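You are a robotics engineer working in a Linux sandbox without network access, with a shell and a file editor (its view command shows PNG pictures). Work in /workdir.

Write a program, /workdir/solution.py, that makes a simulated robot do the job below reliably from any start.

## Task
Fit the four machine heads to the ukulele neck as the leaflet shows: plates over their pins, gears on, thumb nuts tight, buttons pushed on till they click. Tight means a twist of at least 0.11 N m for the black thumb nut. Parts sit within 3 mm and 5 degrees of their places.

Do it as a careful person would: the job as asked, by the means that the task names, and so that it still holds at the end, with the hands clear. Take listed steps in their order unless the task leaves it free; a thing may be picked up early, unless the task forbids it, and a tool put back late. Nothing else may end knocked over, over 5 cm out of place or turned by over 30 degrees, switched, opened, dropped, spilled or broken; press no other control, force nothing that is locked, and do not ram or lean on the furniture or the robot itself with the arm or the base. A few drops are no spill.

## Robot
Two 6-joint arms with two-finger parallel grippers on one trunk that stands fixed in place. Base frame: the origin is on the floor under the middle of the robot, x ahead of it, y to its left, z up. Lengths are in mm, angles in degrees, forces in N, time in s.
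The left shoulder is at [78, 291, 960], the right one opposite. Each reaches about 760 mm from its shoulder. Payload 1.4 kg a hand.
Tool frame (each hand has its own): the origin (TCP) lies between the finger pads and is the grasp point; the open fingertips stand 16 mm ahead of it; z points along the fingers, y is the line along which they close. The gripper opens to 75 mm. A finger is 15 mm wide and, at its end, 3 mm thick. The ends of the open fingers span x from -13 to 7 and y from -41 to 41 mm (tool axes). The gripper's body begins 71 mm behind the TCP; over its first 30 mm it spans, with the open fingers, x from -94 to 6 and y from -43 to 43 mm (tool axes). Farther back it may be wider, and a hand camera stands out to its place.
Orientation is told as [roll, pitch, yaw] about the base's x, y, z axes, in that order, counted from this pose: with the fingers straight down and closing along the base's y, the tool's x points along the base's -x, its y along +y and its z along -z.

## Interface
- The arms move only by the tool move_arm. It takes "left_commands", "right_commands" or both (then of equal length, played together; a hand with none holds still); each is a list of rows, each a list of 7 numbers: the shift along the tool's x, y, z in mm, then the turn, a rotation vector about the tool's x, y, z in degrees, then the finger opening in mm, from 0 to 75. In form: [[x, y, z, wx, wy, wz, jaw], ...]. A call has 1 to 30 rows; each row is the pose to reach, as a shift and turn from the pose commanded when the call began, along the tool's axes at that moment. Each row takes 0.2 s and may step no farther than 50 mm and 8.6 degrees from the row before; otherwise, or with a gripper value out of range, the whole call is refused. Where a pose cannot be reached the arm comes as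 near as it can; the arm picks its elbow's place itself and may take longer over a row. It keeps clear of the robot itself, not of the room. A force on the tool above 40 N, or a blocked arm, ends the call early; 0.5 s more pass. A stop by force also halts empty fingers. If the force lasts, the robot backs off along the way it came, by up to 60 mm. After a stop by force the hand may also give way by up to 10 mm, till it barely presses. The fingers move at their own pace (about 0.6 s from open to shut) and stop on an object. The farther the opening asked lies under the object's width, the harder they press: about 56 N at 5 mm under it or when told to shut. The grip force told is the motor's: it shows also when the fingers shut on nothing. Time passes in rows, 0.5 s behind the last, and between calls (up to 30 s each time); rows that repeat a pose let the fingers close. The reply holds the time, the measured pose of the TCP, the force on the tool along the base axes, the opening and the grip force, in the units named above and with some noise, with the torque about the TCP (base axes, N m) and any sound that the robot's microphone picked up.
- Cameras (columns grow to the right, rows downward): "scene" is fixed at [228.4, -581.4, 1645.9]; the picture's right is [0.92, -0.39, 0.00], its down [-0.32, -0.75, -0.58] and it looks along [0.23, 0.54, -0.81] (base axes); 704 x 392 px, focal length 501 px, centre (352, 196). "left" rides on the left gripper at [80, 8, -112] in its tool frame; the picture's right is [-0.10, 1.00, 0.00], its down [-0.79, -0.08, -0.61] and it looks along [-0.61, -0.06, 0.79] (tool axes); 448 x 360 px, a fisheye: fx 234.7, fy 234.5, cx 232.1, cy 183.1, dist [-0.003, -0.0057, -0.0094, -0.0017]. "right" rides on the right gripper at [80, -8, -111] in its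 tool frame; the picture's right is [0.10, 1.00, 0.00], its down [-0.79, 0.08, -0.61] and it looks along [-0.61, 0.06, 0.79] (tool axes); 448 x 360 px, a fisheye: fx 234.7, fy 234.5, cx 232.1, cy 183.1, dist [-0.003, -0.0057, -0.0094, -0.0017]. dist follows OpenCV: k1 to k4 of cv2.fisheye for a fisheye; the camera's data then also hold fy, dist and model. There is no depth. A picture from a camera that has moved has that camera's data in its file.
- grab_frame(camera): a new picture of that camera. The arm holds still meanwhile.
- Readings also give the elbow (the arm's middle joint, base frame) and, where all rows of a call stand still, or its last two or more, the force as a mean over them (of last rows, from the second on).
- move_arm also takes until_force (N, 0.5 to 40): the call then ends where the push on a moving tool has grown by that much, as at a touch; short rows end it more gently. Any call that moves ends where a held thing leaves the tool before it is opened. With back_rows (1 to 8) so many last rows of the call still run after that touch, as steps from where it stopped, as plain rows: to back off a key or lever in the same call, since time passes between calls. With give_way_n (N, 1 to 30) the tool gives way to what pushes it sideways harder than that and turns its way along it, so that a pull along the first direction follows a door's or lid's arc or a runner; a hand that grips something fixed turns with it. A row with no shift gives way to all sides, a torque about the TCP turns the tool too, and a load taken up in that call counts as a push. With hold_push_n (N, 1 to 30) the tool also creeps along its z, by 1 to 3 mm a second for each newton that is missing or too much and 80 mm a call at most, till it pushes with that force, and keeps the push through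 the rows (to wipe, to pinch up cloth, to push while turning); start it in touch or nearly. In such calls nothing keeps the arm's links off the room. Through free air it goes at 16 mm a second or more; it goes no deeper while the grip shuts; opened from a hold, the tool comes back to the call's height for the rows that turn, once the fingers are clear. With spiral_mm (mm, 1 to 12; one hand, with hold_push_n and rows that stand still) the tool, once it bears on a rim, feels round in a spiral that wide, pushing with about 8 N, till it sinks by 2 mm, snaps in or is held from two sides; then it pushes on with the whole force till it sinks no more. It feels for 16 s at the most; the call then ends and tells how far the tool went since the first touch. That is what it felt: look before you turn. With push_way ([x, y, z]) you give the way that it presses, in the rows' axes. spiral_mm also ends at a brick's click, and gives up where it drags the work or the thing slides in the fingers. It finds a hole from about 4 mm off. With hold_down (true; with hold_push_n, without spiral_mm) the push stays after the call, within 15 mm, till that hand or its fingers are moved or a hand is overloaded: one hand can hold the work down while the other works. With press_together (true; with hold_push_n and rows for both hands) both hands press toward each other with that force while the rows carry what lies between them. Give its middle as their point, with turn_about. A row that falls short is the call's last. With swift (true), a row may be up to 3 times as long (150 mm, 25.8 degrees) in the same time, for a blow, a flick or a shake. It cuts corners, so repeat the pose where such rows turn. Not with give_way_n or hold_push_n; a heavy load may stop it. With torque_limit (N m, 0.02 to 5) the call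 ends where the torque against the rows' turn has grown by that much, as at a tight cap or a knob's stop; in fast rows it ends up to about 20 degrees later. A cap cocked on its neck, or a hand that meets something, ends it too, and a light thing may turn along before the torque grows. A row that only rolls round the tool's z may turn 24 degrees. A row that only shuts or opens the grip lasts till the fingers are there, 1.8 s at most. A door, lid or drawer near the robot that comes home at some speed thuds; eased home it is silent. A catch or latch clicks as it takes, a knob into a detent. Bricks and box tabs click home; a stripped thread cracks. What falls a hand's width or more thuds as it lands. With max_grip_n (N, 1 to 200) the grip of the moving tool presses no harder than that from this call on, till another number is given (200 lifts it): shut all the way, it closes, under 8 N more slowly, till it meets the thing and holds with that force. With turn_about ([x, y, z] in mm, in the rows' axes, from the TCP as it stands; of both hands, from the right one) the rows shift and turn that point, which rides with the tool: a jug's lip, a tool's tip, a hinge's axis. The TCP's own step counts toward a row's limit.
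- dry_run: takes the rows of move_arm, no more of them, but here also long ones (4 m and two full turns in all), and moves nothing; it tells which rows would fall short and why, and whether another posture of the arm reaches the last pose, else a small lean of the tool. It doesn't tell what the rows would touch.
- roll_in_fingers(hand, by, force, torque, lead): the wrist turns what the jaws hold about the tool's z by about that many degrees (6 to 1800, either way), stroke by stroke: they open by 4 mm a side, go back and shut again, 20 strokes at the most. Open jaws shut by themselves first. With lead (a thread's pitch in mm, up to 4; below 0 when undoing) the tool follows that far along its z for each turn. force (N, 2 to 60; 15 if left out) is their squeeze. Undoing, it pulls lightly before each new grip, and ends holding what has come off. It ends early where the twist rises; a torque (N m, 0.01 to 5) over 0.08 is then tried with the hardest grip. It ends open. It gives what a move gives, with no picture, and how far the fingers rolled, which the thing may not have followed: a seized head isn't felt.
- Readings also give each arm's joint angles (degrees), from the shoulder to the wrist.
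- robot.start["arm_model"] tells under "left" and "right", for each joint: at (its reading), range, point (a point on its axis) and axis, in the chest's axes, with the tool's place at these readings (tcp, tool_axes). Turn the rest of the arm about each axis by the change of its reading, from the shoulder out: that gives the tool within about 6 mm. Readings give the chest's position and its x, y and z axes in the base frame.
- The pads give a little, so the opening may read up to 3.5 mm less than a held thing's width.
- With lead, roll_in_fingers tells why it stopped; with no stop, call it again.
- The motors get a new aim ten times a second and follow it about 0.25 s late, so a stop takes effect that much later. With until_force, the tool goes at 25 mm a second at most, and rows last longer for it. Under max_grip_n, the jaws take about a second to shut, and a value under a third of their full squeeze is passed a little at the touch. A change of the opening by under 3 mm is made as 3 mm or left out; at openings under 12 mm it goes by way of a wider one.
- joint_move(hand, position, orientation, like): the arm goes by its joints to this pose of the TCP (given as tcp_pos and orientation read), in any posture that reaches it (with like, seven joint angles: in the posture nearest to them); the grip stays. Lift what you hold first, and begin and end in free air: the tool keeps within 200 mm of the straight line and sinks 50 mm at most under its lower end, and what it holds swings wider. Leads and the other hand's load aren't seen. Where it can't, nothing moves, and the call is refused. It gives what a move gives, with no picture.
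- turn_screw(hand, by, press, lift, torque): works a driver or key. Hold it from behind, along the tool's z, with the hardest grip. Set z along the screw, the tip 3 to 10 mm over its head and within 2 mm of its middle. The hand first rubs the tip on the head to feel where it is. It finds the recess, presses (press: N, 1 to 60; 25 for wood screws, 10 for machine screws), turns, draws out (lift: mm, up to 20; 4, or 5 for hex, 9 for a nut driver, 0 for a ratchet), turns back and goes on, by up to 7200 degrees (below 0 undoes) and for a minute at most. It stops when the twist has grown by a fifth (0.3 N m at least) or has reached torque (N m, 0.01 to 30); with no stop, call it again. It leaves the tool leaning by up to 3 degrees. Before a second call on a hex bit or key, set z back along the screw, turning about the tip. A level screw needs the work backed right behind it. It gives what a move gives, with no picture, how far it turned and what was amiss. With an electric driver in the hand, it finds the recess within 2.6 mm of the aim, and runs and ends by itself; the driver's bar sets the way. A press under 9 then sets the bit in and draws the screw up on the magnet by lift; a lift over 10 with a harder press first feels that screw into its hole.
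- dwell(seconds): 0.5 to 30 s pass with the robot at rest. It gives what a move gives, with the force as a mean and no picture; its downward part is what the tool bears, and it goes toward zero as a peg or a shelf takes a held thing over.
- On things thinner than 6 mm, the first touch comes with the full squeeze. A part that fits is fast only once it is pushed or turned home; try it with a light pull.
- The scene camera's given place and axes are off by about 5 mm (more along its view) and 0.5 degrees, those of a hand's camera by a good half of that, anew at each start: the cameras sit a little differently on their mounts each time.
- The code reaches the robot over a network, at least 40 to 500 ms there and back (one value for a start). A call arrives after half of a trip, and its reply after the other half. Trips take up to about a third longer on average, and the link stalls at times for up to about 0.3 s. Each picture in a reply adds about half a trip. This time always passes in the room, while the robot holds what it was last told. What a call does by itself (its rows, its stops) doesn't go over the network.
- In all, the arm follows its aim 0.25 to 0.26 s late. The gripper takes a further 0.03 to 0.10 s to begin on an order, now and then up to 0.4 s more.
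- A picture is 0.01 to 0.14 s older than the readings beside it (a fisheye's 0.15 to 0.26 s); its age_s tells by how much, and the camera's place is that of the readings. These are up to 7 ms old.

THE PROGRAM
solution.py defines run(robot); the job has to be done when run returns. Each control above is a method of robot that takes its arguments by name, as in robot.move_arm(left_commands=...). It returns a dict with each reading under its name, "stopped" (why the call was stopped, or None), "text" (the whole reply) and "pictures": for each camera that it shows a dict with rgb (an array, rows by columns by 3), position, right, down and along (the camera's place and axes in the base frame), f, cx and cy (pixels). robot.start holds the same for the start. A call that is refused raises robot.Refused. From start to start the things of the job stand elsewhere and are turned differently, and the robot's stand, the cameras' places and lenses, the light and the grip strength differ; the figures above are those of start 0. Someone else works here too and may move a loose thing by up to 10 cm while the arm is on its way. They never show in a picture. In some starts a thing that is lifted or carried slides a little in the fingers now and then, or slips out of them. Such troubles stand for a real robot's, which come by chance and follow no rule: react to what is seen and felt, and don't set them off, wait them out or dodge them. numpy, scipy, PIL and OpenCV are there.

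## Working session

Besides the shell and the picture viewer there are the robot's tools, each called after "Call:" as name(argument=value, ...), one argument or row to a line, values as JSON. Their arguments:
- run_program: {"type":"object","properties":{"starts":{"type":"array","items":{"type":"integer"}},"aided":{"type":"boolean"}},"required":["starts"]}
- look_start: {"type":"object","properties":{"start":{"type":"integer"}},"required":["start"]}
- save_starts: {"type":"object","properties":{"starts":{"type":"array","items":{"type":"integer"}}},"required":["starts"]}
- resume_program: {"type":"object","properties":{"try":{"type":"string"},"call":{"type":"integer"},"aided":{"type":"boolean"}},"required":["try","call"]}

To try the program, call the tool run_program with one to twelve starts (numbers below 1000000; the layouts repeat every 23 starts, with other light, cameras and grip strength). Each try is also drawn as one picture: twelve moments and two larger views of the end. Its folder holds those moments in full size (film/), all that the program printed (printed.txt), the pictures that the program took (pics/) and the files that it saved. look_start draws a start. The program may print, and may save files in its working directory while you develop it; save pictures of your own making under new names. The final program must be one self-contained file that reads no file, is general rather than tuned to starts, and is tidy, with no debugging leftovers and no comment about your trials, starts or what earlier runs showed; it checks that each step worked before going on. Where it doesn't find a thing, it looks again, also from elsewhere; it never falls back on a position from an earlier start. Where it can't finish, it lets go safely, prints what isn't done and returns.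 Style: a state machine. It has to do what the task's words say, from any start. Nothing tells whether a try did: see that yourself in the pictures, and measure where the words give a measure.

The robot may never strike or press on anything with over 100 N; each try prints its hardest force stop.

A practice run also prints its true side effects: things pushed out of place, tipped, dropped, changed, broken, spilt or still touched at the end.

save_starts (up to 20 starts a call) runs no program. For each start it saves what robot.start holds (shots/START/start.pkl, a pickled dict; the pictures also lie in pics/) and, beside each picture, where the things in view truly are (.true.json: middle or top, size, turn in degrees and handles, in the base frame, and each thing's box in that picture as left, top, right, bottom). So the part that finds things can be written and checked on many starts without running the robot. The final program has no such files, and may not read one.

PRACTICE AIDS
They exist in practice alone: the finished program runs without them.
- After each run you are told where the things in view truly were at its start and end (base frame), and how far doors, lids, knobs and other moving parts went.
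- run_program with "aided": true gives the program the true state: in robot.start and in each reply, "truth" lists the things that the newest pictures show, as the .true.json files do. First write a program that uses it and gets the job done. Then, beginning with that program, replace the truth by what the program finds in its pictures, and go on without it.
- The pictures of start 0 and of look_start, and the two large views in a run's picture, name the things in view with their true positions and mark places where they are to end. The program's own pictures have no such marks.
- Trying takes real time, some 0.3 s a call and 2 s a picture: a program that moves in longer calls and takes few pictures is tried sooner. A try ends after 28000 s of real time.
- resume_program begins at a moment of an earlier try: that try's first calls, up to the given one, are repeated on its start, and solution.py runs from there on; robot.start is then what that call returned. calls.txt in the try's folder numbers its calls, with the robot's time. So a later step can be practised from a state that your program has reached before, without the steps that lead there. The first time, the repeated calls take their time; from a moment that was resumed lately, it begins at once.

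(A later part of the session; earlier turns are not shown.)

```bash
cd /workdir && cat dev/src/40_estimate.py dev/src/50_vision.py
```

```text
# ---------------------------------------------------------------------------------- estimation

class Filter:
    """A Kalman filter over named blocks. A pose is any function of a batch of states."""

    def __init__(self):
        self.mean, self.cov, self.blocks = np.zeros(0), np.zeros((0, 0)), {}

    def reset(self, name, sigma):
        """Give a block, new or old, the mean zero and its own doubt."""
        if name not in self.blocks:
            self.blocks[name] = slice(len(self.mean), len(self.mean) + len(sigma))
            self.mean, self.cov = np.pad(self.mean, (0, len(sigma))), np.pad(self.cov, (0, len(sigma)))
        self.fade(name, np.zeros(len(sigma)), sigma)

    def fade(self, name, keep, sigma):
        block = self.blocks[name]
        self.mean[block] *= keep
        self.cov[block] *= keep[:, None]
        self.cov[:, block] *= keep
        self.loosen(name, np.sqrt(1 - keep ** 2) * sigma)

    def loosen(self, name, sigma):
        block = self.blocks[name]
        self.cov[block, block] += np.diag(np.square(sigma))

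    def tie(self, name, slope):
        """Replace a block by a linear function of the state's error."""
        block = self.blocks[name]
        change = np.eye(len(self.mean))
        change[block] = slope
        self.cov = change @ self.cov @ change.T
        self.mean[block] = 0

    def linearise(self, function, state=None):
        """A pose and the slope of its own twist over the state."""
        state = self.mean if state is None else state
        poses = function(state + np.vstack([0 * state, 1e-3 * np.eye(len(state))]))
        return poses[0], twist_of(inverse(poses[0]) @ poses[1:]).T / 1e-3

    def update(self, function, seen, information, pull):
        """Take in a cost of t'(information)t + 2 pull't on the twist t from the seen pose."""
        state = self.mean
        for _ in range(3):
            pose, slope = self.linearise(function, state)
            off = twist_of(inverse(seen) @ pose) + slope @ (self.mean - state)
            cross = self.cov @ slope.T
            gain = cross @ inverse(np.eye(6) + information @ slope @ cross)
            state = self.mean - gain @ (information @ off + pull)
        cov = self.cov - gain @ information @ cross.T
        self.mean, self.cov = state, (cov + cov.T) / 2


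class Thing:
    """Something whose pose is estimated in the frame of its parent: the bench, the neck or a hand."""

    def __init__(self, belief, kind, shape, parent, local, sigma):
        self.belief, self.kind, self.shape = belief, kind, shape
        self.trust, self.is_shy, self.balks = 1.0, False, 0
        self.put(parent, local, sigma)

    def put(self, parent, local, sigma):
        self.parent, self.local = parent, local
        self.belief.reset(self, sigma)

    def hand_over(self, parent):
        local, slope = self.belief.linearise(lambda x: inverse(parent.poses(x)) @ self.poses(x))
        self.parent, self.local = parent, local
        self.belief.tie(self, slope)

    def poses(self, x):
        own = self.local @ twisted(x[..., self.belief.blocks[self]])
        return own if self.parent is None else self.parent.poses(x) @ own

    @property
    def pose(self):
        return self.poses(self.belief.mean)

    @property
    def middle(self):
        return carry(self.pose, self.shape.middle)

    def seen_from(self, other):
        return inverse(other.pose) @ self.pose

    def doubt(self, other):
        """Standard deviations of its twist relative to another thing."""
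        slope = self.belief.linearise(lambda x: inverse(other.poses(x)) @ self.poses(x))[1]
        return np.sqrt(np.diag(slope @ self.belief.cov @ slope.T))


class ArmModel:
    """Where a hand and its camera truly are, given the motors' readings."""

    DOUBTS = {
        "zero": [1.5, 2, 2, 2.5, 2.5, 2.5],
        "gain": [0.3, 0.3, 0.3, 0.3, 0.3, 0.3],
        "sag": [0, 0.6, 0.6, 1, 1, 0],
        "foot": [3, 3, 3, 0.3, 0.3, 0.3],
        "wrist": [3, 3, 3, 1, 1, 1],
        "camera": [2.5, 2.5, 2.5, 0.4, 0.4, 0.4],
        "drift": [0.08, 0.1, 0.1, 0.15, 0.15, 0.15],
        "play": [0.08, 0.03, 0.03, 0.06, 0.08, 0.12],
    }
    MIDDLE = np.array([0, 45, 80, 45, 90, 0])
    BENDING = 0.055

    def __init__(self, belief, start, side):
        self.belief, self.side = belief, side
        self.linkage = Linkage(start, side)
        self.read = read_pose(start, side)
        self.q, self.lag = self.linkage.joints(self.read), np.zeros(6)
        self.mount = inverse(self.read) @ camera_pose(start["pictures"][side])
        self.forget()

    def forget(self):
        for name, sigma in self.DOUBTS.items():
            self.belief.reset((self.side, name), np.array(sigma))

    def note(self, reply, aim):
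        """Take new readings. Links bend under a load; errors that no formula holds fade as the joints move."""
        self.read = read_pose(reply, self.side)
        q = self.linkage.joints(self.read)
        self.lag = self.linkage.joints(aim) - q
        q = q - self.BENDING * (self.lag - np.clip(self.lag, -0.4, 0.4))
        moved = np.abs(q - self.q)
        self.q = q
        self.belief.fade((self.side, "drift"), np.full(6, np.exp(-moved.max() / 40)), self.DOUBTS["drift"])
        self.belief.fade((self.side, "play"), np.exp(-(moved / 0.25) ** 2), self.DOUBTS["play"])

    def block(self, x, name):
        return x[..., self.belief.blocks[self.side, name]]

    def true_poses(self, x, q):
        error = (self.block(x, "zero") + self.block(x, "drift") + self.block(x, "play")
                 + self.block(x, "gain") * (q - self.MIDDLE) / 60 + self.block(x, "sag") * self.linkage.leverage(q))
        foot = frame(self.linkage.foot)
        return (foot @ twisted(self.block(x, "foot")) @ inverse(foot)
                @ self.linkage.pose(q + error) @ twisted(self.block(x, "wrist")))

    def poses(self, x):
        return self.true_poses(x, self.q)

    def camera_poses(self, x, q):
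        return self.true_poses(x, q) @ self.mount @ twisted(self.block(x, "camera"))

    @property
    def pose(self):
        return self.poses(self.belief.mean)

    def pose_at(self, q):
        return self.true_poses(self.belief.mean, q)

    def joints_for(self, pose):
        """The readings at which the hand truly has this pose."""
        q = self.linkage.joints(pose @ inverse(self.pose) @ self.read)
        for _ in range(4):
            q = self.linkage.joints(pose @ inverse(self.pose_at(q)) @ self.linkage.pose(q))
        return q


def read_pose(reply, side):
    pose = np.eye(4)
    pose[:3, :3] = Rotation.from_euler("xyz", reply[side + "_orientation"], degrees=True).as_matrix()
    pose[:3, 3] = reply[side + "_tcp_pos"]
    return pose @ spin(1, 180)


def camera_pose(data):
    pose = np.eye(4)
    pose[:3, :3] = Rotation.from_matrix(np.array([data["right"], data["down"], data["along"]]).T).as_matrix()
    pose[:3, 3] = data["position"]
    return pose


# -------------------------------------------------------------------------------------- vision

def colour_features(rgb):
    """Redness, yellowness and brightness, as logarithms."""
    logs = np.log(rgb + 4)
    return np.stack([logs[..., 0] - logs[..., 1], logs[..., 1] - logs[..., 2], logs[..., 1]], -1)


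def likeness(material, colour):
    """How much a colour, told relative to the bench's, looks like a material: 0 to 1."""
    red, yellow, bright = colour[..., 0], colour[..., 1], colour[..., 2]
    if material == "bench":
        return (ramp(red, -0.1, -0.05) * ramp(red, 0.15, 0.08) * ramp(yellow, -0.15, -0.07)
                * ramp(yellow, 0.28, 0.16) * ramp(bright, -1.35, -0.95))
    if material == "wood":
        return ramp(red, 0.1, 0.26) * ramp(yellow, 0.45, 0.3) * ramp(bright, -2.1, -1.6)
    if material == "brass":
        return ramp(yellow, 0.15, 0.38) * ramp(bright, -1.7, -1.2) * ramp(red, 0.36, 0.26)
    if material == "black":
        return ramp(bright, -0.75, -1.25) * ramp(red, 0.3, 0.2)
    pale = ramp(yellow, -0.05, -0.15) * ramp(red, 0.1, 0.0)
    return pale * ramp(bright, -0.8, -0.4) if material == "ivory" else pale


def boundary(material, inner, outer):
    """How much a pair of colours looks like the edge of a material: 0 to 1."""
    def gained(name):
        return likeness(name, inner) - likeness(name, outer)

    darker = outer[..., 2] - inner[..., 2]
    if material == "post":
        return ramp(outer[..., 0] - inner[..., 0], 0.05, 0.2) * likeness("wood", outer)
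    if material == "wood":
        return likeness("wood", inner) * np.maximum(1 - likeness("wood", outer), ramp(inner[..., 0] - outer[..., 0], 0.07, 0.17))
    if material == "finger":
        return ramp(inner[..., 2], -0.3, -0.6) * np.maximum(ramp(darker, 0.15, 0.5), -gained("wood"))
    if material == "paper":
        brighter = 0.7 * ramp(-darker, 0.05, 0.25) * likeness("ivory", inner)
        return np.maximum(brighter, likeness("bench", outer) * likeness("steel", inner))
    if material == "steel":
        on_grey = 0.6 * likeness("steel", outer) * ramp(np.abs(darker), 0.08, 0.3)
        return np.maximum.reduce([gained("steel"), -gained("bench"), -gained("wood"), on_grey])
    if material == "black":
        return np.maximum(gained("black"), likeness("black", inner) * ramp(darker, 0.15, 0.5))
    if material in ("gloss", "face"):
        change = ramp(np.linalg.norm((inner - outer) * (2, 2, 1), axis=-1), 0.05, 0.25)
        glare = ramp(inner[..., 2], 0.4, 0.6) * ramp(darker, -0.1, -0.3)
        return change * (ramp(inner[..., 0], 0.16, 0.08) if material == "gloss" else np.maximum(likeness("brass", inner), glare))
    if material == "ivory":
        return np.maximum(gained("ivory"), 0.7 * likeness("ivory", inner) * ramp(np.abs(darker), 0.05, 0.2))
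    return np.maximum(gained(material), 0)


def sample(image, pixels):
    shape = pixels.shape[:-1]
    pixels = pixels.reshape(-1, 2).astype(np.float32)
    rows = np.pad(pixels, ((0, 256 - len(pixels) % 256), (0, 0))).reshape(-1, 256, 2)
    values = cv2.remap(image, rows, None, cv2.INTER_LINEAR, borderMode=cv2.BORDER_REPLICATE)
    return values.reshape(-1, *image.shape[2:])[:len(pixels)].reshape(shape + image.shape[2:])


class Picture:
    """One picture of a hand's fisheye camera."""

    def __init__(self, data, bench_colour):
        self.focus = np.array([data["f"], data["fy"]])
        self.centre = np.array([data["cx"], data["cy"]])
        self.bend = np.array([*data["dist"][::-1], 1])
        rgb = np.asarray(data["rgb"], np.float32)
        self.size = np.array(rgb.shape[1::-1])
        self.light = 255 * (rgb / 255) ** 2.2
        colour = colour_features(cv2.GaussianBlur(rgb, (0, 0), 0.7))
        self.bench_colour = self.commonest(colour[:240:2, ::2].reshape(-1, 3), bench_colour)
        self.colour = (colour - self.bench_colour).astype(np.float32)

    @staticmethod
    def commonest(colours, guess):
        for width in (0.1, 0.07, 0.05, 0.04):
            near = (np.abs(colours - guess) < (width, 1.4 * width, 0.8)).all(1)
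            if near.sum() < 1200:
                break
            guess = np.median(colours[near], axis=0)
        return guess

    def project(self, points):
        radius = np.hypot(points[..., 0], points[..., 1]) + 1e-9
        angle = np.minimum(np.arctan2(radius, points[..., 2]), 1.35)
        return self.centre + self.focus * points[..., :2] * (angle * np.polyval(self.bend, angle ** 2) / radius)[..., None]

    def rays(self, pixels):
        offsets = (pixels - self.centre) / self.focus
        radius = angle = np.linalg.norm(offsets, axis=-1, keepdims=True) + 1e-9
        for _ in range(6):
            angle = radius / np.polyval(self.bend, angle ** 2)
        return np.concatenate([offsets * np.sin(angle) / radius, np.cos(angle)], -1)

    def shows(self, pixels):
        """Inside the lens's circle and above the gripper's body."""
        return ((pixels > 4).all(-1) & (pixels[..., 0] < self.size[0] - 5) & (pixels[..., 1] < self.centre[1] + 55)
                & (np.linalg.norm(pixels - self.centre, axis=-1) < 0.94 * self.focus[0]))

    def edges(self, pixels, normals, materials, reach):
        """Along each normal, the distance to the best edge of that material, and its weight."""
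        steps = span(reach + 3, 0.5)
        lines = pixels[:, None] + normals[:, None] * steps[:, None]
        across = (normals[:, ::-1] * (1, -1))[:, None]
        light = sum(sample(self.light, lines + k * across) for k in (-1, 0, 1)) / 3
        slope = np.linalg.norm(light[:, 7:-3] - light[:, 3:-7], axis=2)
        rgb = 255 * (light / 255) ** (1 / 2.2)
        contrast = np.linalg.norm(rgb[:, 7:-3] - rgb[:, 3:-7], axis=2)
        colour = colour_features(rgb) - self.bench_colour
        fits = np.zeros_like(slope)
        for material in set(materials):
            rows = materials == material
            fits[rows] = boundary(material, colour[rows, :-10], colour[rows, 10:])
        steps = steps[5:-5]
        peaks = (slope[:, 1:-1] >= slope[:, :-2]) & (slope[:, 1:-1] > slope[:, 2:])
        merit = peaks * (np.sqrt(contrast) * fits * np.exp(-0.5 * (steps / reach) ** 2))[:, 1:-1]
        rows, best = np.arange(len(pixels)), merit.argmax(1) + 1
        before, top, after = (slope[rows, best + k] for k in (-1, 0, 1))
        distances = steps[best] + np.clip(0.25 * (before - after) / np.minimum(before - 2 * top + after, -1e-6), -0.5, 0.5)
        return distances, (merit.max(1) > 0) * fits[rows, best] * ramp(contrast[rows, best], 0, 20)


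@dataclass
class Sighting:
    """A shape's pose in the camera's frame, what the edges say about it and how many of them agree."""
    pose: np.ndarray
    information: np.ndarray
    pull: np.ndarray
    support: float
    count: int
    snugness: float = 0.0

    def misfit(self, expected, cov):
        """How badly the edges go with an expected pose: minus twice the log of their likelihood."""
        off = twist_of(inverse(self.pose) @ expected)
        slope, growth = self.information @ off + self.pull, np.eye(6) + self.information @ cov
        return off @ (slope + self.pull) - slope @ cov @ np.linalg.solve(growth, slope) + np.linalg.slogdet(growth)[1]


class Tracker:
    """Fits a shape's outline to a picture. Screens are the (shape, pose) pairs that may hide it."""

    FLOOR = np.diag(np.square([0.12, 0.12, 0.12, 0.12, 0.12, 0.12]))
    BLOOM = 0.25  # how much too wide or narrow an outline may seem, in pixels
    SIZE_DOUBT = 0.25

    def __init__(self, picture, shape, screens):
        self.picture, self.shape = picture, shape
        self.screens = [(screen, inverse(pose)) for screen, pose in screens]

    def outline(self, pose):
        """The visible outline: points, normals and materials."""
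        eye = inverse(pose)[:3, 3]
        step = max(np.linalg.norm(eye) / self.picture.focus[0] * 2.5, self.shape.radius / 90)
        points, normals, materials = self.shape.outline(eye, step)
        beside = carry(pose, points + normals * step / 2)
        shown = self.picture.shows(self.picture.project(beside))
        for screen, into in self.screens:
            shown &= ~screen.hides(into[:3, 3], carry(into, beside - 3.5 * unit(beside)), 1.0)
        return points[shown], normals[shown], materials[shown]

    def pixels(self, pose, points, normals):
        pixels = self.picture.project(carry(pose, points))
        return pixels, unit(self.picture.project(carry(pose, points + 0.1 * normals)) - pixels)

    def scores(self, pose, twists, width=2.5):
        """How well the outline at a pose, moved by each twist, lies between the right colours."""
        points, normals, materials = self.outline(pose)
        if len(points) < 8:
            return np.zeros(len(twists))
        pixels, outward = self.pixels(pose @ twisted(twists), points, normals)
        inner, outer = (sample(self.picture.colour, pixels + way * width * outward) for way in (-1, 1))
        total = sum(boundary(material, inner[:, materials == material], outer[:, materials == material]).sum(1)
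                    for material in set(materials))
        return total / len(points)

    def sparse_scores(self, pose, twists):
        """Like scores, for far-flung twists of a big flat shape: sums up what shows of its outline."""
        points, normals, materials = self.shape.outline(inverse(pose)[:3, 3], 25)
        pixels, outward = self.pixels(pose @ twisted(twists), points, normals)
        inner, outer = (sample(self.picture.colour, pixels + way * 4 * outward) for way in (-1, 1))
        return (boundary(materials[0], inner, outer) * self.picture.shows(pixels)).sum(1)

    def find(self, expected, cov):
        """Fit near the expected pose; where that is in doubt, search by trial poses first."""
        random = np.random.default_rng(0)
        points = self.outline(expected)[0][::4]
        if len(points) < 2:
            return self.fit(expected, expected, cov)
        pose, spread, size = expected, cov, self.picture.focus[0] * self.shape.radius / np.linalg.norm(expected[:3, 3])
        for _ in range(4):
            twists = random.multivariate_normal(np.zeros(6), 1.5 * spread, 500, check_valid="ignore")
            moves = self.picture.project(carry(pose @ twisted(twists[:40]), points)) - self.picture.project(carry(pose, points))
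            blur = np.sqrt(np.mean(moves ** 2))
            if blur < 1.8:
                break
            best = twists[np.argsort(-self.scores(pose, twists, np.clip(blur / 2, 2, max(2, min(size / 5, 9)))))[:20]]
            pose, spread = pose @ twisted((best[0] + np.median(best, axis=0)) / 2), np.cov(best.T) * 0.7 + 0.02 * spread
        return self.fit(pose, expected, cov, (5, 3, 2, 1.5) if blur > 1 or pose is not expected else (3, 2, 1.5))

    def fit(self, pose, expected, cov, reaches=(5, 3, 2, 1.5)):
        """Starting from a pose, balance the edges against the expected pose and its covariance."""
        sighting = Sighting(pose, np.zeros((6, 6)), np.zeros(6), 0.0, 0)
        nudges = twisted(0.01 * np.eye(6))
        for reach in reaches:
            points, normals, materials = self.outline(pose)
            if len(points) < 8:
                return Sighting(pose, np.zeros((6, 6)), np.zeros(6), 0.0, len(points))
            pixels, outward = self.pixels(pose, points, normals)
            distances, weights = self.picture.edges(pixels, outward, materials, reach)
            slopes = ((self.picture.project(carry(pose @ nudges, points)) - pixels) * outward).sum(-1).T / 0.01
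            slopes = np.c_[slopes, np.ones(len(points))]
            off, step = twist_of(inverse(expected) @ pose), np.zeros(7)
            for _ in range(4):
                misses = slopes @ step - distances
                trust = weights / (1 + (misses / (0.35 * reach)) ** 2) / 0.6 ** 2
                normal = slopes.T @ (slopes * trust[:, None])
                normal[6, 6] += 1 / self.BLOOM ** 2
                pull = -slopes.T @ (trust * distances)
                share = normal[:6, 6] / normal[6, 6]
                information = normal[:6, :6] - np.outer(share, normal[6, :6])
                reduced = pull[:6] - share * pull[6]
                step[:6] = np.linalg.solve(np.eye(6) + cov @ information, -off - cov @ reduced)
                step[6] = -(pull[6] + normal[6, :6] @ step[:6]) / normal[6, 6]
            pose = pose @ twisted(step[:6])
            ray = np.r_[inverse(pose)[:3, 3], 0, 0, 0] * self.SIZE_DOUBT / self.shape.radius
            soften = inverse(np.eye(6) + information @ (self.FLOOR + np.outer(ray, ray)))
            misses = np.where(weights > 0.3, np.abs(slopes @ step - distances), 9)
            support = (misses < 1.2).sum() / max(((misses < 1.2) | (materials != "post")).sum(), 1)
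            sighting = Sighting(pose, soften @ information, soften @ (reduced + information @ step[:6]),
                                support, len(points), np.exp(-(misses / 0.6) ** 2).mean())
        return sighting
```

```bash
cd /workdir && cat dev/src/60_arm.py dev/src/80_grasp.py
```

```text
# -------------------------------------------------------------------------------------- motion

class Trouble(Exception):
    """A step did not go as meant."""


class Arm:
    """Sends one arm along joint postures and keeps track of the pose it was last told."""

    STEP_MM, STEP_DEGREES = 36, 6
    STIFFNESS = np.array([80, 80, 80, 10, 10, 10])  # N m per radian

    def __init__(self, robot, belief, side):
        self.robot, self.side = robot, side
        self.model = ArmModel(belief, robot.start, side)
        self.linkage = self.model.linkage
        self.reply = robot.start
        self.aim, self.settled = self.model.read, 0
        self.jaw = min(self.gap, 75)
        self.held = self.hold = None

    @property
    def gap(self):
        return self.reply[self.side + "_finger_gap"]

    @property
    def force(self):
        return np.array(self.reply.get(self.side + "_mean force", self.reply[self.side + "_force"]))

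    @property
    def torque(self):
        return np.array(self.reply[self.side + "_wrist_torque"])

    @property
    def pose(self):
        return self.model.pose

    @property
    def aimed_joints(self):
        return self.linkage.joints(self.aim)

    def send(self, postures, jaws=None, **options):
        """Play one row per posture. Returns why the robot ended early, if it did."""
        poses = self.linkage.pose(np.clip(postures, self.linkage.limits[:, 0] + 1, self.linkage.limits[:, 1] - 1))
        jaws = np.broadcast_to(self.jaw if jaws is None else jaws, len(poses))
        while len(poses):
            twists = twist_of(inverse(self.aim) @ poses[:30])
            steps = np.linalg.norm(np.diff(twists, axis=0, prepend=0).reshape(-1, 2, 3), axis=2)
            allowed = (steps < np.array([49, 8.5]) * (1 + 2 * options.get("swift", 0))).all(1)
            count = int(np.cumprod(allowed & (np.linalg.norm(twists[:, 3:], axis=1) < 175)).sum())
            if count == 0:
                poses, jaws = np.r_[[self.aim @ twisted(twists[0] / 2)], poses], np.r_[jaws[0], jaws]
                continue
            rows = np.c_[twists[:count], np.clip(jaws[:count], 0, 75)].tolist()
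            try:
                self.reply = self.robot.move_arm(**{self.side + "_commands": rows}, **options)
            except self.robot.Refused as refusal:
                return str(refusal)
            ended = self.reply["stopped"] or next((key for key in self.reply if "out of reach" in key), None)
            self.aim, self.jaw = read_pose(self.reply, self.side) if ended else poses[count - 1], jaws[count - 1]
            self.model.note(self.reply, self.aim)
            if ended:
                self.settled = 0
                return ended
            poses, jaws = poses[count:], jaws[count:]
        return None

    def between(self, postures, step=STEP_MM):
        """Rows from the present aim through these postures."""
        rows = [self.aimed_joints]
        for goal in postures:
            if self.linkage.spare(goal) < -1:
                raise Trouble(f"the {self.side} arm does not reach there")
            poses = self.linkage.pose(np.linspace(rows[-1], goal, 13))
            twists = twist_of(inverse(poses[:-1]) @ poses[1:]) * 12
            need = max(np.linalg.norm(twists[:, :3], axis=1).max() / step,
                       np.linalg.norm(twists[:, 3:], axis=1).max() / self.STEP_DEGREES)
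            rows += list(np.linspace(rows[-1], goal, int(need) + 2)[1:])
        return rows[1:]

    def strain(self, q, point, force, torque=(0, 0, 0)):
        """How far beyond a posture to aim for a point of the tool to exert a force and a torque (N m)."""
        load = np.r_[np.degrees(force) / 1000, torque] @ self.linkage.jacobian(q, point)
        return np.degrees(load / self.STIFFNESS) * (1 + self.model.BENDING)

    def rocked(self, rows, point=TIP, count=9):
        """The rows with a rocking about a point of the tool that dies away at the last of them.

        It moves every joint beyond its friction, which so leaves the joints where they are aimed."""
        slope = self.linkage.jacobian(rows[0], point)
        turn = np.r_[0, 0, 0, carry(spin(2, rows[-1][0]), (0.95, 0.85, 0.5))]
        swing = np.linalg.solve(slope.T @ slope + 0.01 * np.eye(6), slope.T @ turn)
        rows = list(rows) + [rows[-1]] * count
        return [row + swing * min(left / count, 1) * (-1) ** left for left, row in zip(range(len(rows))[::-1], rows)]

    def play(self, rows, jaws=None, **options):
        ended = self.send(rows, jaws, **options)
        if ended:
            raise Trouble(f"the {self.side} arm ended early: {ended}")

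    def move(self, postures, jaw=None, settle=False, step=STEP_MM):
        """Go through free air."""
        rows = self.between(postures, step)
        self.play(rows + (self.rocked(rows[-1:]) if settle else []), jaw)
        if settle:
            self.settled += 1
            self.aim = self.aim @ twisted(twist_of(inverse(self.aim) @ self.model.read) / min(self.settled, 10))

    def glide(self, goal, point=TIP, force=(0, 0, 0), torque=(0, 0, 0), step=3):
        """Go a short way to a true pose and press there with a point of the tool."""
        q = self.model.joints_for(goal)
        rows = self.between([q], step)
        if np.any(force) or np.any(torque):
            rows += list(q + np.outer((0, 0, 0.3, 0.6, 1), self.strain(q, point, force, torque)))
        self.play(self.rocked(rows, point))

    def within_reach(self, pose):
        """The pose, leaned toward or away from the shoulder as little as the joints need."""
        tip, leans = carry(pose, TIP), span(24, 2)
        pivot = flat(*tip, bearing(tip - self.linkage.foot))
        poses = pivot @ spin(1, leans) @ inverse(pivot) @ pose
        return poses[np.argmax(np.minimum(self.linkage.spare(self.model.joints_for(poses)), 2) - np.abs(leans) / 100)]

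    def lift(self, height, step=6):
        self.glide(self.within_reach(raised(self.pose, height)), step=step)

    def coax(self, goal, point, press, drag, lean, captive):
        """Work a hole over the peg on whose end its rim has caught.

        One side of the rim leans ahead, dips past the end and is drawn against the peg's flank. That
        centres the hole, which is then righted. A captive hole is first pushed to the other side."""
        marks = [(0, 0, 0, 0.5), (4, 1, -0.8, 1)] if captive else [(0, 1, 0, 0), (3, 1, 0, 1)]
        marks = np.array(marks + [(10, 1, 1, 1), (12, 1, 1, 1), (17, 0, 0.5, 1), (19, 0, 0, 1)])
        leans, drags, presses = (np.interp(np.arange(20), marks[:, 0], column) for column in marks.T[1:])
        q = self.model.joints_for(leaned(goal, point, press, drag, lean * leans))
        q += [self.strain(row, point, a * drag + b * press) for row, a, b in zip(q, drags, presses)]
        self.play(self.rocked(self.between(q[:1], 6) + list(q[1:]), point))

    def set_jaw(self, *openings):
        self.play([self.aimed_joints] * len(openings), openings)


# ------------------------------------------------------------------------------------- grasps

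@dataclass(frozen=True)
class Kind:
    """How a kind of part is held, and where it ends in the frame of its seat."""
    name: str
    pinch: tuple  # where the pads take it, and the height of their lowest corner
    top: tuple  # where a fingertip can slide it
    width: float
    opening: float
    is_round: bool
    home: tuple
    entry: tuple  # from its home to where the fitting begins
    threaded: float = 0  # a height over its home at which its hole is surely round the post
    margin: float = 0
    rest: float = 0  # how high over its home it comes to rest

    @property
    def turns(self):
        """The headings, told from its x axis, from which the fingers can take it."""
        return np.arange(0, 360, 15.0 if self.is_round else 180.0)


KINDS = {
    "plate": Kind("machine head plate", (0, SHAFT_Y, PLATE_THICKNESS), (0, 5, PLATE_THICKNESS), 8, 18, False,
                  (0, 0, 0), (0, 0, 22), 13, 2.5),
    "gear": Kind("brass gear", (0, 0, 2), (0, 0, 8), 24, 38, True, (0, 0, PLATE_THICKNESS), (0, 0, 20), 11, 2.5),
    "nut": Kind("thumb nut", (0, 0, 2), (0, 0, 10), 18, 32, True, (0, 0, PLATE_THICKNESS + 8), (0, 0, 11), 6, 1, 6.2),
    "button": Kind("tuning button", (-1, 0, 0), (0, 0, 9), 27.5, 41, False, (-43.5, SHAFT_Y, SHAFT_Z - 4.5), (-15, 0, 0)),
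}
TILTS = np.arange(-30, 46, 5.0)
HEADINGS = np.arange(0, 360, 15.0)
HOVER = 35


def grip_pose(place, heading, tilt):
    """The hand with its pads over a place and their lowest corner at its height."""
    pinch = np.stack(np.broadcast_arrays(np.interp(tilt, (0, 45), (-0.8, 2)), 0, 12), -1)
    pose = hand_pose(place, heading, tilt, pinch)
    pose[..., 2, 3] += np.asarray(place)[..., 2] - carry(pose, TOES)[..., 2].min(-1)
    return pose


@dataclass
class Grasp:
    """An arm, with the hand's heading told from the part's x axis, and its tilt."""
    arm: Arm
    turn: float
    tilt: float

    def pose(self, kind, pose):
        return grip_pose(carry(pose, KINDS[kind].pinch), yaw_of(pose) + self.turn, self.tilt)


def awkwardness(shop, arm, ways, opening, skip=None, finished=False):
    """What speaks against each way, a list of the hand's poses; infinite where it can't be taken."""
    q = arm.model.joints_for(np.array(ways))
    spare = arm.linkage.spare(q).min(0)
    cost = np.full(spare.shape, np.inf)
    fit = spare > 4.5
    if fit.any():
        room = shop.clearance(arm, q[:, fit], opening, skip, True, finished).min(0)
        cost[fit] = np.where(room > 1, 20 / np.clip(room, 1, 15) + 20 / np.minimum(spare[fit] - 3, 25), np.inf)
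    return cost


def grasp_costs(shop, part, poses, entry=(0, 0, 0), finished=False):
    """The costs of holding a part at these poses, over arm, pose, turn and tilt."""
    kind = KINDS[part.kind]
    hands = grip_pose(carry(poses, kind.pinch)[:, None, None], (yaw_of(poses)[:, None] + kind.turns)[..., None], TILTS)
    before = frame(poses[:, :3, :3] @ np.array(entry, float))[:, None, None] @ hands
    ways = [hands, raised(before, HOVER if entry[2] == 0 else 10)] + [before] * bool(entry[0])
    taste = np.abs(TILTS - 8) / 12
    return np.array([awkwardness(shop, arm, ways, kind.opening, part, finished) + taste for arm in shop.arms])


def taking_costs(shop, part, finished=False):
    """Like grasp_costs where the part lies, and dearer where something would hide it from the camera."""
    costs = grasp_costs(shop, part, part.pose[None], finished=finished)
    if part.parent is shop.bench:
        kind, top = KINDS[part.kind], carry(part.pose, KINDS[part.kind].top)
        hands = grip_pose(carry(part.pose, kind.pinch), (yaw_of(part.pose) + kind.turns)[:, None], TILTS)
        eyes = (raised(hands, 25) @ shop.arms[0].model.mount)[..., None, :3, 3]
        rays = top + (eyes - top) * np.linspace(0.15, 0.7, 8)[:, None]
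        costs += 10 * (np.minimum(shop.distances(rays), shop.from_neck(rays)).min(-1) < 3)
    return costs


def free_spots(shop, part):
    """Bare places on the bench, well apart, where a part can be set down."""
    heights = shop.heights
    room = heights.spread(heights.bare).ravel()
    for other in shop.parts:
        if other is not part and other.parent is shop.bench:
            room = np.minimum(room, np.linalg.norm(heights.cells - other.middle[:2], axis=1) - other.shape.radius)
    room = np.minimum(room, shop.beside_neck(np.c_[heights.cells, np.zeros(len(room))]) - 15)
    reach = np.array([np.linalg.norm(heights.cells - arm.linkage.foot[:2], axis=1) for arm in shop.arms])
    merit = np.minimum(room, part.shape.radius + 25) - 0.08 * np.abs(reach - 390).min(0) - 0.03 * reach.max(0)
    merit[room < part.shape.radius + 6] = -np.inf
    spots = []
    while len(spots) < 10 and np.isfinite(merit.max()):
        spots.append(heights.cells[merit.argmax()])
        merit[np.linalg.norm(heights.cells - spots[-1], axis=1) < 55] = -np.inf
    return np.array(spots).reshape(-1, 2)


def spot_poses(shop, part, spots, options):
    """The part's poses for options of (the spot's number, yaw)."""
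    centres = np.c_[spots[options[:, 0].astype(int)], np.full(len(options), shop.bench.pose[2, 3])]
    return frame(centres) @ spin(2, options[:, 1]) @ flat(*-part.shape.middle[:2])


@dataclass
class Plan:
    """How to take a part, and the level pose to bring it to: its home, or a stop on the bench."""
    grasp: Grasp
    goal: np.ndarray
    direct: bool
    cost: float
    taking: float


def plan_move(shop, part, home, whim=0, stops=True, aside=False):
    """The cheapest grasp that gets a part home, if need be by setting it down and taking it anew.

    A whim varies the choice, so that what has failed isn't tried in just the same way. A part that
    is moved aside goes only as far as a stop that the finished neck will leave free."""
    kind = KINDS[part.kind]

    def by_hold(costs):
        """A round part is held alike from every heading."""
        return costs.min(2, keepdims=True) if kind.is_round else costs

    taking = taking_costs(shop, part)
    taking += whim * shop.random.uniform(0, 1, taking.shape)
    fitting = grasp_costs(shop, part, home[None], kind.entry)
    goals, ending, onward = home[None], fitting, np.array([np.inf if aside else 0])
    if stops and np.isfinite(taking.min()) and (taking + by_hold(fitting) + onward).min() > 16:
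        spots = free_spots(shop, part)
        poses = spot_poses(shop, part, spots, grid(np.arange(len(spots)), [0] if kind.is_round else HEADINGS))
        resting = grasp_costs(shop, part, poses, finished=aside)
        holds, rest = by_hold(resting), np.minimum(by_hold(fitting), 50 if aside else np.inf)
        for _ in range(2):
            after = (holds + rest).min((0, 2, 3)) + 4
            rest = np.minimum(rest, (holds + after[:, None, None]).min(1, keepdims=True, initial=np.inf))
        goals, ending, onward = np.concatenate([goals, poses]), np.concatenate([fitting, resting], 1), np.append(onward, after)
    total = taking + by_hold(ending) + onward[:, None, None]
    side, goal, turn, tilt = np.unravel_index(total.argmin(), total.shape)
    swivel = kind.turns[ending[side, goal, :, tilt].argmin()] - kind.turns[turn] if kind.is_round else 0
    grasp = Grasp(shop.arms[side], kind.turns[turn], TILTS[tilt])
    return Plan(grasp, goals[goal] @ spin(2, swivel), goal == 0, total.min(), taking[side, 0, turn, tilt])
```

```bash
cd /workdir && cat dev/src/85_skills.py dev/src/87_nut.py dev/src/88_button.py
```

```text
# ------------------------------------------------------------------------------------- skills

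DOWN = np.array([0.0, 0.0, -1.0])
ON_BENCH = np.array([3, 3, 0, 0, 0, 8.0])
AS_TAKEN = np.array([0.7, 0.4, 0.4, 0.8, 0.8, 1.5])
IN_HAND = np.array([2.5, 1, 2.5, 3, 8, 5.0])
ON_SEAT = np.array([0.4, 0.4, 0.3, 0.5, 0.5, 1.5])
OFF_SEAT = np.array([2, 2, 5, 5, 5, 5.0])


class Missing(Trouble):
    """A part is not where it was last seen."""


def slack_of(part, slack):
    """A round part's turn about its own axis doesn't show."""
    return slack * (1, 1, 1, 1, 1, not KINDS[part.kind].is_round)


def lay(shop, part, pose, doubt):
    """From now on the part lies flat on the bench near this pose."""
    local = inverse(shop.bench.pose) @ pose
    part.put(shop.bench, flat(*local[:2, 3], 0, yaw_of(local)), slack_of(part, ON_BENCH * doubt))


def hand_for(arm, pose):
    """The hand's pose that gives its part this pose."""
    return pose @ inverse(arm.held.seen_from(arm.model))


def touch_down(shop, arm, pose, level):
    """Lower the fingers' ends on to something at a level over the bench, and learn the hand's height."""
    toe = TOES[carry(pose, TOES)[:, 2].argmin()]
    for _ in range(3):
        arm.glide(pose, toe, 2.5 * DOWN)
        if arm.model.pose_at(arm.aimed_joints)[2, 3] < arm.pose[2, 3] - 1.5 or arm.force[2] > 1.5:
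            break
        pose = raised(pose, -3)
    above = carry(arm.pose, toe)[2] - shop.bench.pose[2, 3] - level
    if above > 4.5:
        raise Trouble("the fingers came down on top of something")
    shop.note_touch(arm.model, toe, shop.bench, level)


def pick(shop, part, grasp):
    arm, kind = grasp.arm, KINDS[part.kind]
    arm.move([arm.model.joints_for(raised(grasp.pose(part.kind, part.pose), 15 - kind.pinch[2]))], kind.opening, settle=True)
    view = shop.look(arm)
    if not shop.measure(view, part, slack=slack_of(part, ON_BENCH)) and shop.shows(view, part) and not part.is_shy:
        raise Missing(f"the {kind.name} has gone")
    if part.parent is shop.bench:
        level = kind.pinch[2] * (part.kind == "plate")
        touch_down(shop, arm, raised(grasp.pose(part.kind, part.pose), level - kind.pinch[2]), level)
    arm.glide(grasp.pose(part.kind, part.pose))
    note("pick off", twist_of(inverse(grasp.pose(part.kind, part.pose)) @ arm.pose))  # dev
    arm.set_jaw(kind.width + 4, kind.width - 1, 0, 0, 0)
    note("gap", arm.gap, arm.reply[arm.side + "_finger_force"])  # dev
    if not -4 < arm.gap - kind.width < 2.5:
        raise Trouble(f"the fingers did not close on the {kind.name}")
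    take_over(arm, part, grasp.turn)


def take_over(arm, part, turn):
    """The part is in the fingers: they have centred it and turned it square."""
    kind, hand = KINDS[part.kind], arm.pose
    pinch = carry(part.pose, kind.pinch)
    pinch -= hand[:3, 1] * ((pinch - hand[:3, 3]) @ hand[:3, 1])
    heading = np.degrees(np.arctan2(-hand[0, 1], hand[1, 1]))
    pose = flat(*pinch, heading - (0 if kind.is_round else turn)) @ frame(-np.array(kind.pinch))
    arm.held, arm.hold = part, inverse(hand) @ pose
    part.put(arm.model, arm.hold, slack_of(part, AS_TAKEN))


def check_hold(shop, arm):
    """Look at the held part, and at the neck if it shows. Returns the view, if the part is made out."""
    part = arm.held
    if not holds(arm):
        raise Missing(f"the {KINDS[part.kind].name} has slipped out")
    view = shop.look(arm)
    if part.kind != "button":
        return view if shop.measure(view, part, 0.4, 10, slack_of(part, IN_HAND)) else None
    # A button's gloss misleads every picture alike, so they must not add up against how it was taken.
    part.put(arm.model, arm.hold, AS_TAKEN)
    if shop.measure(view, part, 0.55, 10):
        return view
    if shop.measure(view, part, 0.75, 10, IN_HAND):
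        arm.hold = part.seen_from(arm.model)
        return view
    return None


def holds(arm):
    return arm.held is not None and arm.gap > KINDS[arm.held.kind].width - 5


def let_go(shop, arm, parent, opening):
    part, arm.held = arm.held, None
    if part is not None:
        part.hand_over(parent)
    q = arm.model.q
    arm.play([q] * 5, [arm.jaw, arm.jaw, opening, opening, opening], max_grip_n=200)
    arm.lift(18)


def set_down(shop, arm, goal):
    """Lay the held part on the bench."""
    part = arm.held
    shop.travel(arm, hand_for(arm, raised(goal, 25)))
    check_hold(shop, arm)
    arm.glide(hand_for(arm, goal), carry(part.seen_from(arm.model), KINDS[part.kind].pinch), 3 * DOWN, step=4)
    note("set down at", part.seen_from(shop.bench)[2, 3], arm.force)  # dev
    let_go(shop, arm, shop.bench, KINDS[part.kind].opening)
    lay(shop, part, part.pose, 0.5)


def offset(shop, part, home):
    """The part's twist from its home, which is told in the neck's frame."""
    return twist_of(inverse(home) @ part.seen_from(shop.neck))


def line_up(shop, arm, goal):
    """Bring the held part to a pose in the neck's frame, looking and correcting."""
    seen = False
    for attempt in range(4):
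        view = check_hold(shop, arm)
        seen |= view is not None
        off = offset(shop, arm.held, goal)
        note("line up", seen, off, arm.held.doubt(shop.neck))  # dev
        if view and view.anchored and attempt and np.linalg.norm(off[:3]) < 1.8:
            return
        hand = hand_for(arm, shop.neck.pose @ goal)
        if np.linalg.norm(off[3:]) > 15 or arm.linkage.spare(arm.model.joints_for(hand)) < 1:
            raise Trouble("the part has shifted too far in the fingers")
        arm.glide(hand)
    if not seen:
        raise Trouble("the part can't be made out in the fingers")


def lower(shop, arm, home, height, force=0, aside=(0, 0)):
    """Bring the held part to a height over its home and press. Returns the height that it gets to."""
    point = arm.held.seen_from(arm.model)[:3, 3]
    arm.glide(hand_for(arm, shop.neck.pose @ flat(*aside, height) @ home), point, force * DOWN)
    note("lower", height, force, offset(shop, arm.held, home), arm.force)  # dev
    return offset(shop, arm.held, home)[2]


def ring(count, radius):
    """Places to try, the first in the middle, then ever farther out."""
    turns = np.arange(count)
    return radius * np.sqrt(turns / (count - 1))[:, None] * np.c_[np.cos(2.4 * turns), np.sin(2.4 * turns)]


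def thread(shop, arm, home):
    """Get the held part's hole over the tip of its post, lifting off and looking again where it misses."""
    kind = KINDS[arm.held.kind]
    for aside in ring(7, 2.5):
        if lower(shop, arm, home, kind.threaded, 3 * (kind.name == "thumb nut"), aside) < kind.threaded + kind.margin:
            return
        lower(shop, arm, home, kind.entry[2] - 1)
        check_hold(shop, arm)
    raise Trouble(f"the {kind.name} misses its post")


def work_down(shop, arm, home, height, attempt, lean=6, press=2.0, drag=2.5):
    """Coax the held part past what it has caught on at a height."""
    angle = 2.4 * attempt
    way = arm.pose[:3, 1] * np.cos(angle) + np.cross(arm.pose[:3, 1], DOWN) * np.sin(angle)
    goal = hand_for(arm, shop.neck.pose @ raised(home, height))
    arm.coax(goal, arm.held.seen_from(arm.model)[:3, 3], press * DOWN, drag * way, lean, True)
    note("coax", attempt, offset(shop, arm.held, home), arm.force)  # dev
    return offset(shop, arm.held, home)[2]


def sink(shop, arm, home):
    """Get the held part past the shoulder of its post and down to its home."""
    kind = KINDS[arm.held.kind]
    shoulder = SHOULDER - kind.home[2]
    height = lower(shop, arm, home, shoulder - 3.5)
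    for attempt in range(6):
        if height < shoulder - 2:
            return lower(shop, arm, home, 0, 3)
        height = work_down(shop, arm, home, shoulder - 1, attempt)
    raise Trouble(f"the {kind.name} does not go down its post")


def draw_off(shop, arm, home):
    """Draw the held part back the way it went on. False if it is fast."""
    entry = np.array(KINDS[arm.held.kind].entry)
    way = (shop.neck.pose @ home)[:3, :3] @ unit(entry)
    for _ in range(2):
        left = np.linalg.norm(entry) + 4 - offset(shop, arm.held, home)[:3] @ unit(entry)
        if left < 4:
            return True
        arm.glide(arm.within_reach(frame(left * way) @ arm.pose), arm.held.seen_from(arm.model)[:3, 3])
    return offset(shop, arm.held, home)[:3] @ unit(entry) > np.linalg.norm(entry) - 4


def sits_well(shop, part, home):
    off = offset(shop, part, home)
    note("AFTER", part.kind, off)  # dev
    return np.linalg.norm(off[:2]) < 2.5 and off[2] < KINDS[part.kind].rest + 2 and np.linalg.norm(slack_of(part, off)[3:]) < 4.5


def inspect(shop, arm, part, home):
    """Look at a part that was let go at its home, if need be from elsewhere too.

    Returns "seated" once a view says so, "amiss" if two views agree on that, else "unseen"."""
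    rest, amiss = raised(home, KINDS[part.kind].rest), 0
    for attempt in range(4):
        if attempt:
            poses, options = viewpoints(shop, arm, carry(shop.neck.pose @ home, (0, 0, 0)), (150, 180), 95)
            if len(poses):
                shop.travel(arm, poses[shop.random.integers(len(poses))], 50)
        part.put(shop.neck, rest, slack_of(part, ON_SEAT))
        if shop.measure(shop.look(arm), part, slack=slack_of(part, OFF_SEAT)):
            if sits_well(shop, part, home):
                return "seated"
            amiss += 1
            if amiss == 2:
                return "amiss"
    part.put(shop.neck, rest, slack_of(part, ON_SEAT))
    return "unseen"


# ---------------------------------------------------------------------------- turning the nuts

class NutTurner:
    """Turns a thumb nut with the fingers, stroke by stroke, sweeping just over the worm."""

    HEIGHT, STEP, OPENING = 13.0, 12, 29
    LIGHT_GRIP = 15  # slips on the nut before it can harm the thread
    SEATED_TWIST, TIGHT_TWIST = 0.1, 0.25  # as read, with the wrist's friction in them

    def __init__(self, shop, nut, home):
        self.shop, self.nut, self.home = shop, nut, home
        self.arm, self.tilt, self.arc = self.best_arc()
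        note("ARC", self.arm.side, self.tilt, self.arc[[0, -1]])  # dev

    def hands(self, headings, tilt, rise=0):
        return grip_pose(carry(self.shop.neck.pose, (*self.home[:2, 3], self.HEIGHT + rise)), headings, tilt)

    def best_arc(self):
        """The arm, the tilt and the headings, clockwise, for long strokes with an upright hand."""
        headings = np.arange(204, -205, -self.STEP)
        hands = self.hands(headings, TILTS[:, None])
        arcs = []
        for arm in self.shop.arms:
            good = awkwardness(self.shop, arm, [hands, raised(hands, 25)], self.OPENING, self.nut) < 8
            for tilt, row in zip(TILTS, good):
                for first, last in np.flatnonzero(np.diff(np.r_[0, row, 0])).reshape(-1, 2):
                    trim = max(last - first - 15, 0) // 2
                    arc = headings[first + trim:last - trim]
                    if len(arc) > 3:
                        arcs.append((np.log(len(arc) - 2) - (tilt / 30) ** 2, arm, tilt, arc))
        if not arcs:
            raise Trouble("no hand can turn the nut")
        return max(arcs, key=lambda arc: arc[0])[1:]

    def postures(self, headings, rise=0, press=0):
        q = self.arm.model.joints_for(self.hands(headings, self.tilt, rise))
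        return q + np.array([self.arm.strain(row, TIP, press * DOWN) for row in q])

    def arrive(self):
        """See the nut from both ends of the arc, which also teaches the arm's errors along it."""
        self.shop.park(self.shop.other(self.arm))
        for heading in self.arc[[-1, 0]]:
            self.shop.travel(self.arm, self.hands(heading, self.tilt, 26), self.OPENING)
            self.height()

    def height(self):
        """How high over its home the nut is seen; infinite if it doesn't show."""
        self.shop.belief.loosen(self.nut, [0, 0, 1.5, 0, 0, 0])
        seen = self.shop.measure(self.shop.look(self.arm), self.nut, 0.4)
        note("HEIGHT", seen, offset(self.shop, self.nut, self.home))  # dev
        return offset(self.shop, self.nut, self.home)[2] if seen else np.inf

    def straddle(self):
        """Have the open fingers either side of the nut, at the arc's beginning."""
        goal = self.hands(self.arc[0], self.tilt)
        for _ in range(3):
            off = carry(self.arm.pose, TIP) - carry(goal, TIP)
            note("straddle", off)  # dev
            if np.linalg.norm(off[:2]) < 2.5 and abs(off[2]) < 1.8:
                return
            self.arm.glide(goal)

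    def stroke(self, grip):
        """Turn through the arc and come back open. Returns the twist at its end."""
        self.straddle()
        arm = self.arm
        rows = [arm.aimed_joints] * 5 + list(self.postures(self.arc[1:], press=1.5))
        slipped = arm.send(rows, 0, max_grip_n=grip, swift=True)
        twist, gap = arm.torque[2], arm.gap
        note("STROKE", "gap", gap, slipped, arm.force, arm.torque, arm.model.lag[5], arm.reply.get("heard"))  # dev
        self.go_back()
        if not slipped and abs(gap - KINDS["nut"].width) > 4:
            raise Missing("the thumb nut is not between the fingers")
        return np.inf if slipped else twist

    def go_back(self):
        arm = self.arm
        now = np.linalg.norm(self.postures(self.arc) - arm.model.q, axis=1).argmin()
        back = self.postures(np.linspace(self.arc[now], self.arc[0], now * 3 // 4 + 2), rise=2.5)
        rows = [arm.model.q] * 3 + list(back) + arm.rocked(self.postures(self.arc[:1]), count=7)
        arm.play(rows, self.OPENING, max_grip_n=200, swift=True)

    def back_off(self):
        """Undo a nut that has caught askew by about a turn."""
        for strokes in (360 // abs(self.arc[0] - self.arc[-1]) + 1, 0):
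            self.arc = self.arc[::-1]
            self.go_back()
            for _ in range(strokes):
                self.stroke(200)

    def run_down(self):
        """Turn until the nut bears on the gear."""
        early = 0
        for count in range(4300 // (self.arc[0] - self.arc[-1])):
            stiff = self.stroke(self.LIGHT_GRIP) > self.SEATED_TWIST
            height = self.height() if stiff or count % 5 == 4 else np.inf
            if height < (1.2 if stiff else -0.3):
                return
            early = early + 1 if stiff and 3 < height < np.inf else 0
            if early == 3:
                self.back_off()
        raise Trouble("the thumb nut does not run down")

    def tighten(self):
        """Turn with the full grip by a few degrees at a time until the twist is felt twice running."""
        self.straddle()
        arm, felt = self.arm, 0
        arm.set_jaw(20, 0, 0, 0)
        for q in self.postures(np.arange(self.arc[0], self.arc[-1], -3), press=1):
            if felt == 2 or arm.send([q]) or abs(arm.gap - KINDS["nut"].width) > 4.5:
                break
            felt = felt + 1 if arm.torque[2] > self.TIGHT_TWIST else 0
            note("TIGHTEN", arm.torque, arm.gap, arm.model.lag[5], arm.reply.get("heard"))  # dev
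        if felt < 2:
            self.go_back()
        else:
            let_go(self.shop, arm, None, self.OPENING)
        return felt == 2


# ------------------------------------------------------------------------ pushing the buttons on

class ButtonPusher:
    """Finds the shaft with the held button's socket and pushes the button home."""

    MOUTH = -9.3  # how far from its home the button meets the shaft's end
    PUSHES = (13, 18, 24)

    def __init__(self, shop, arm, plate):
        self.shop, self.arm, self.plate, self.button = shop, arm, plate, arm.held

    @property
    def home(self):
        return button_home(self.shop, self.plate)

    @property
    def off(self):
        return offset(self.shop, self.button, self.home)

    @property
    def socket(self):
        return carry(self.button.seen_from(self.arm.model), (13.5, 0, 4.5))

    def along(self, force):
        return force * (self.shop.neck.pose @ self.home)[:3, 0]

    def hand(self, depth):
        return hand_for(self.arm, self.shop.neck.pose @ self.home @ flat(depth, 0))

    def go(self, depth, force=0):
        self.arm.glide(self.hand(depth), self.socket, self.along(force))
        note("BUTTON", depth, force, self.off, self.arm.force)  # dev
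        return self.off

    def sight(self):
        view = check_hold(self.shop, self.arm)
        if view:
            self.shop.measure(view, self.plate, 0.5, shape=SHAFT)
        note("SHAFT", twist_of(self.plate.seen_from(self.shop.neck)), self.off)  # dev

    def slant(self, attempt):
        """The way to tip the button, which changes from try to try, and as much lean as the arm allows."""
        axes = (self.shop.neck.pose @ self.home)[:3, :3]
        corners = np.roll(grid([0], (0.6, -0.6), (0.8, -0.8)), -attempt, axis=0) @ axes.T
        for lean, tipping in itertools.product((7, 4, 0), corners):
            hands = np.array([leaned(self.hand(self.MOUTH + depth), self.socket, axes[:, 0], tipping, lean) for depth in (-4, 8)])
            if self.arm.linkage.spare(self.arm.model.joints_for(hands)).min() > 1.5:
                return tipping, lean
        raise Trouble("the shaft is beyond the arm's reach")

    def offer(self, attempt):
        """Set the socket askew on a corner of the shaft's end and coax it on."""
        arm, ahead = self.arm, self.along(1)
        tipping, lean = self.slant(attempt)

        def beside(depth):
            return frame(-1.4 * tipping) @ self.hand(depth)

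        arm.glide(leaned(beside(self.MOUTH - 4), self.socket, ahead, tipping, lean), self.socket)
        for depth in self.MOUTH + np.array([4, 8]):
            arm.glide(leaned(beside(depth), self.socket, ahead, tipping, lean), self.socket)
            lag = ahead @ (carry(beside(depth), self.socket) - carry(arm.pose, self.socket))
            note("askew", lean, depth, lag, arm.force)  # dev
            if lag > 2:
                break
        arm.coax(beside(depth - lag + 1.5), self.socket, 1.2 * ahead, 1.2 * tipping, lean, False)
        note("OFFER", attempt, self.off, arm.force)  # dev
        return self.off[0] > self.MOUTH + 2.5 and np.abs(self.off[1:3]).max() < 4 and self.is_captive()

    def is_captive(self):
        """Whether the shaft keeps the button from following the hand sideways."""
        hand, axes, places = self.arm.pose, (self.shop.neck.pose @ self.home)[:3, :3], []
        for way in (1, -1):
            self.arm.glide(frame(axes @ (1, 5 * way, 3 * way)) @ hand, self.socket)
            places.append(self.off[1:3])
        note("captive", places[0] - places[1])  # dev
        return np.linalg.norm(places[0] - places[1]) < 5

    def withdraw(self):
        """Back straight off the shaft, or away from beside it."""
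        arm = self.arm
        arm.glide(frame(self.along(self.MOUTH - 6 - self.off[0])) @ arm.pose, self.socket)

    def enter(self):
        for attempt in range(8):
            self.sight()
            if self.offer(attempt):
                return
            self.withdraw()
        raise Trouble("the button's socket does not find the shaft")

    def push(self):
        """Push in ever harder pulses until it clicks; without a click, try it with a light pull."""
        arm = self.arm
        self.go(-2, 2)
        for force in self.PUSHES:
            q = arm.model.joints_for(self.hand(self.off[0]))
            strain = arm.strain(q, self.socket, self.along(force))
            rising = np.linspace(0, 1, int(np.abs(strain).max() / 5) + 3)
            rows = list(q + np.outer(np.r_[rising, 1, 1, 1, rising[:0:-1], 2 / force], strain))
            arm.send(arm.between(rows[:1]) + rows[1:])
            note("PUSH", force, self.off, arm.reply.get("heard"), arm.reply["stopped"])  # dev
            if any(sound in str(arm.reply.get("heard")) for sound in ("snap", "click")):
                return
        depth = self.off[0]
        if self.go(depth - 3, -2.5)[0] < depth - 3:
            raise Trouble("the button has not clicked")


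def button_home(shop, plate):
    seat = plate.seen_from(shop.neck)
    return flat(*seat[:2, 3], 0, yaw_of(seat)) @ frame(KINDS["button"].home)
```

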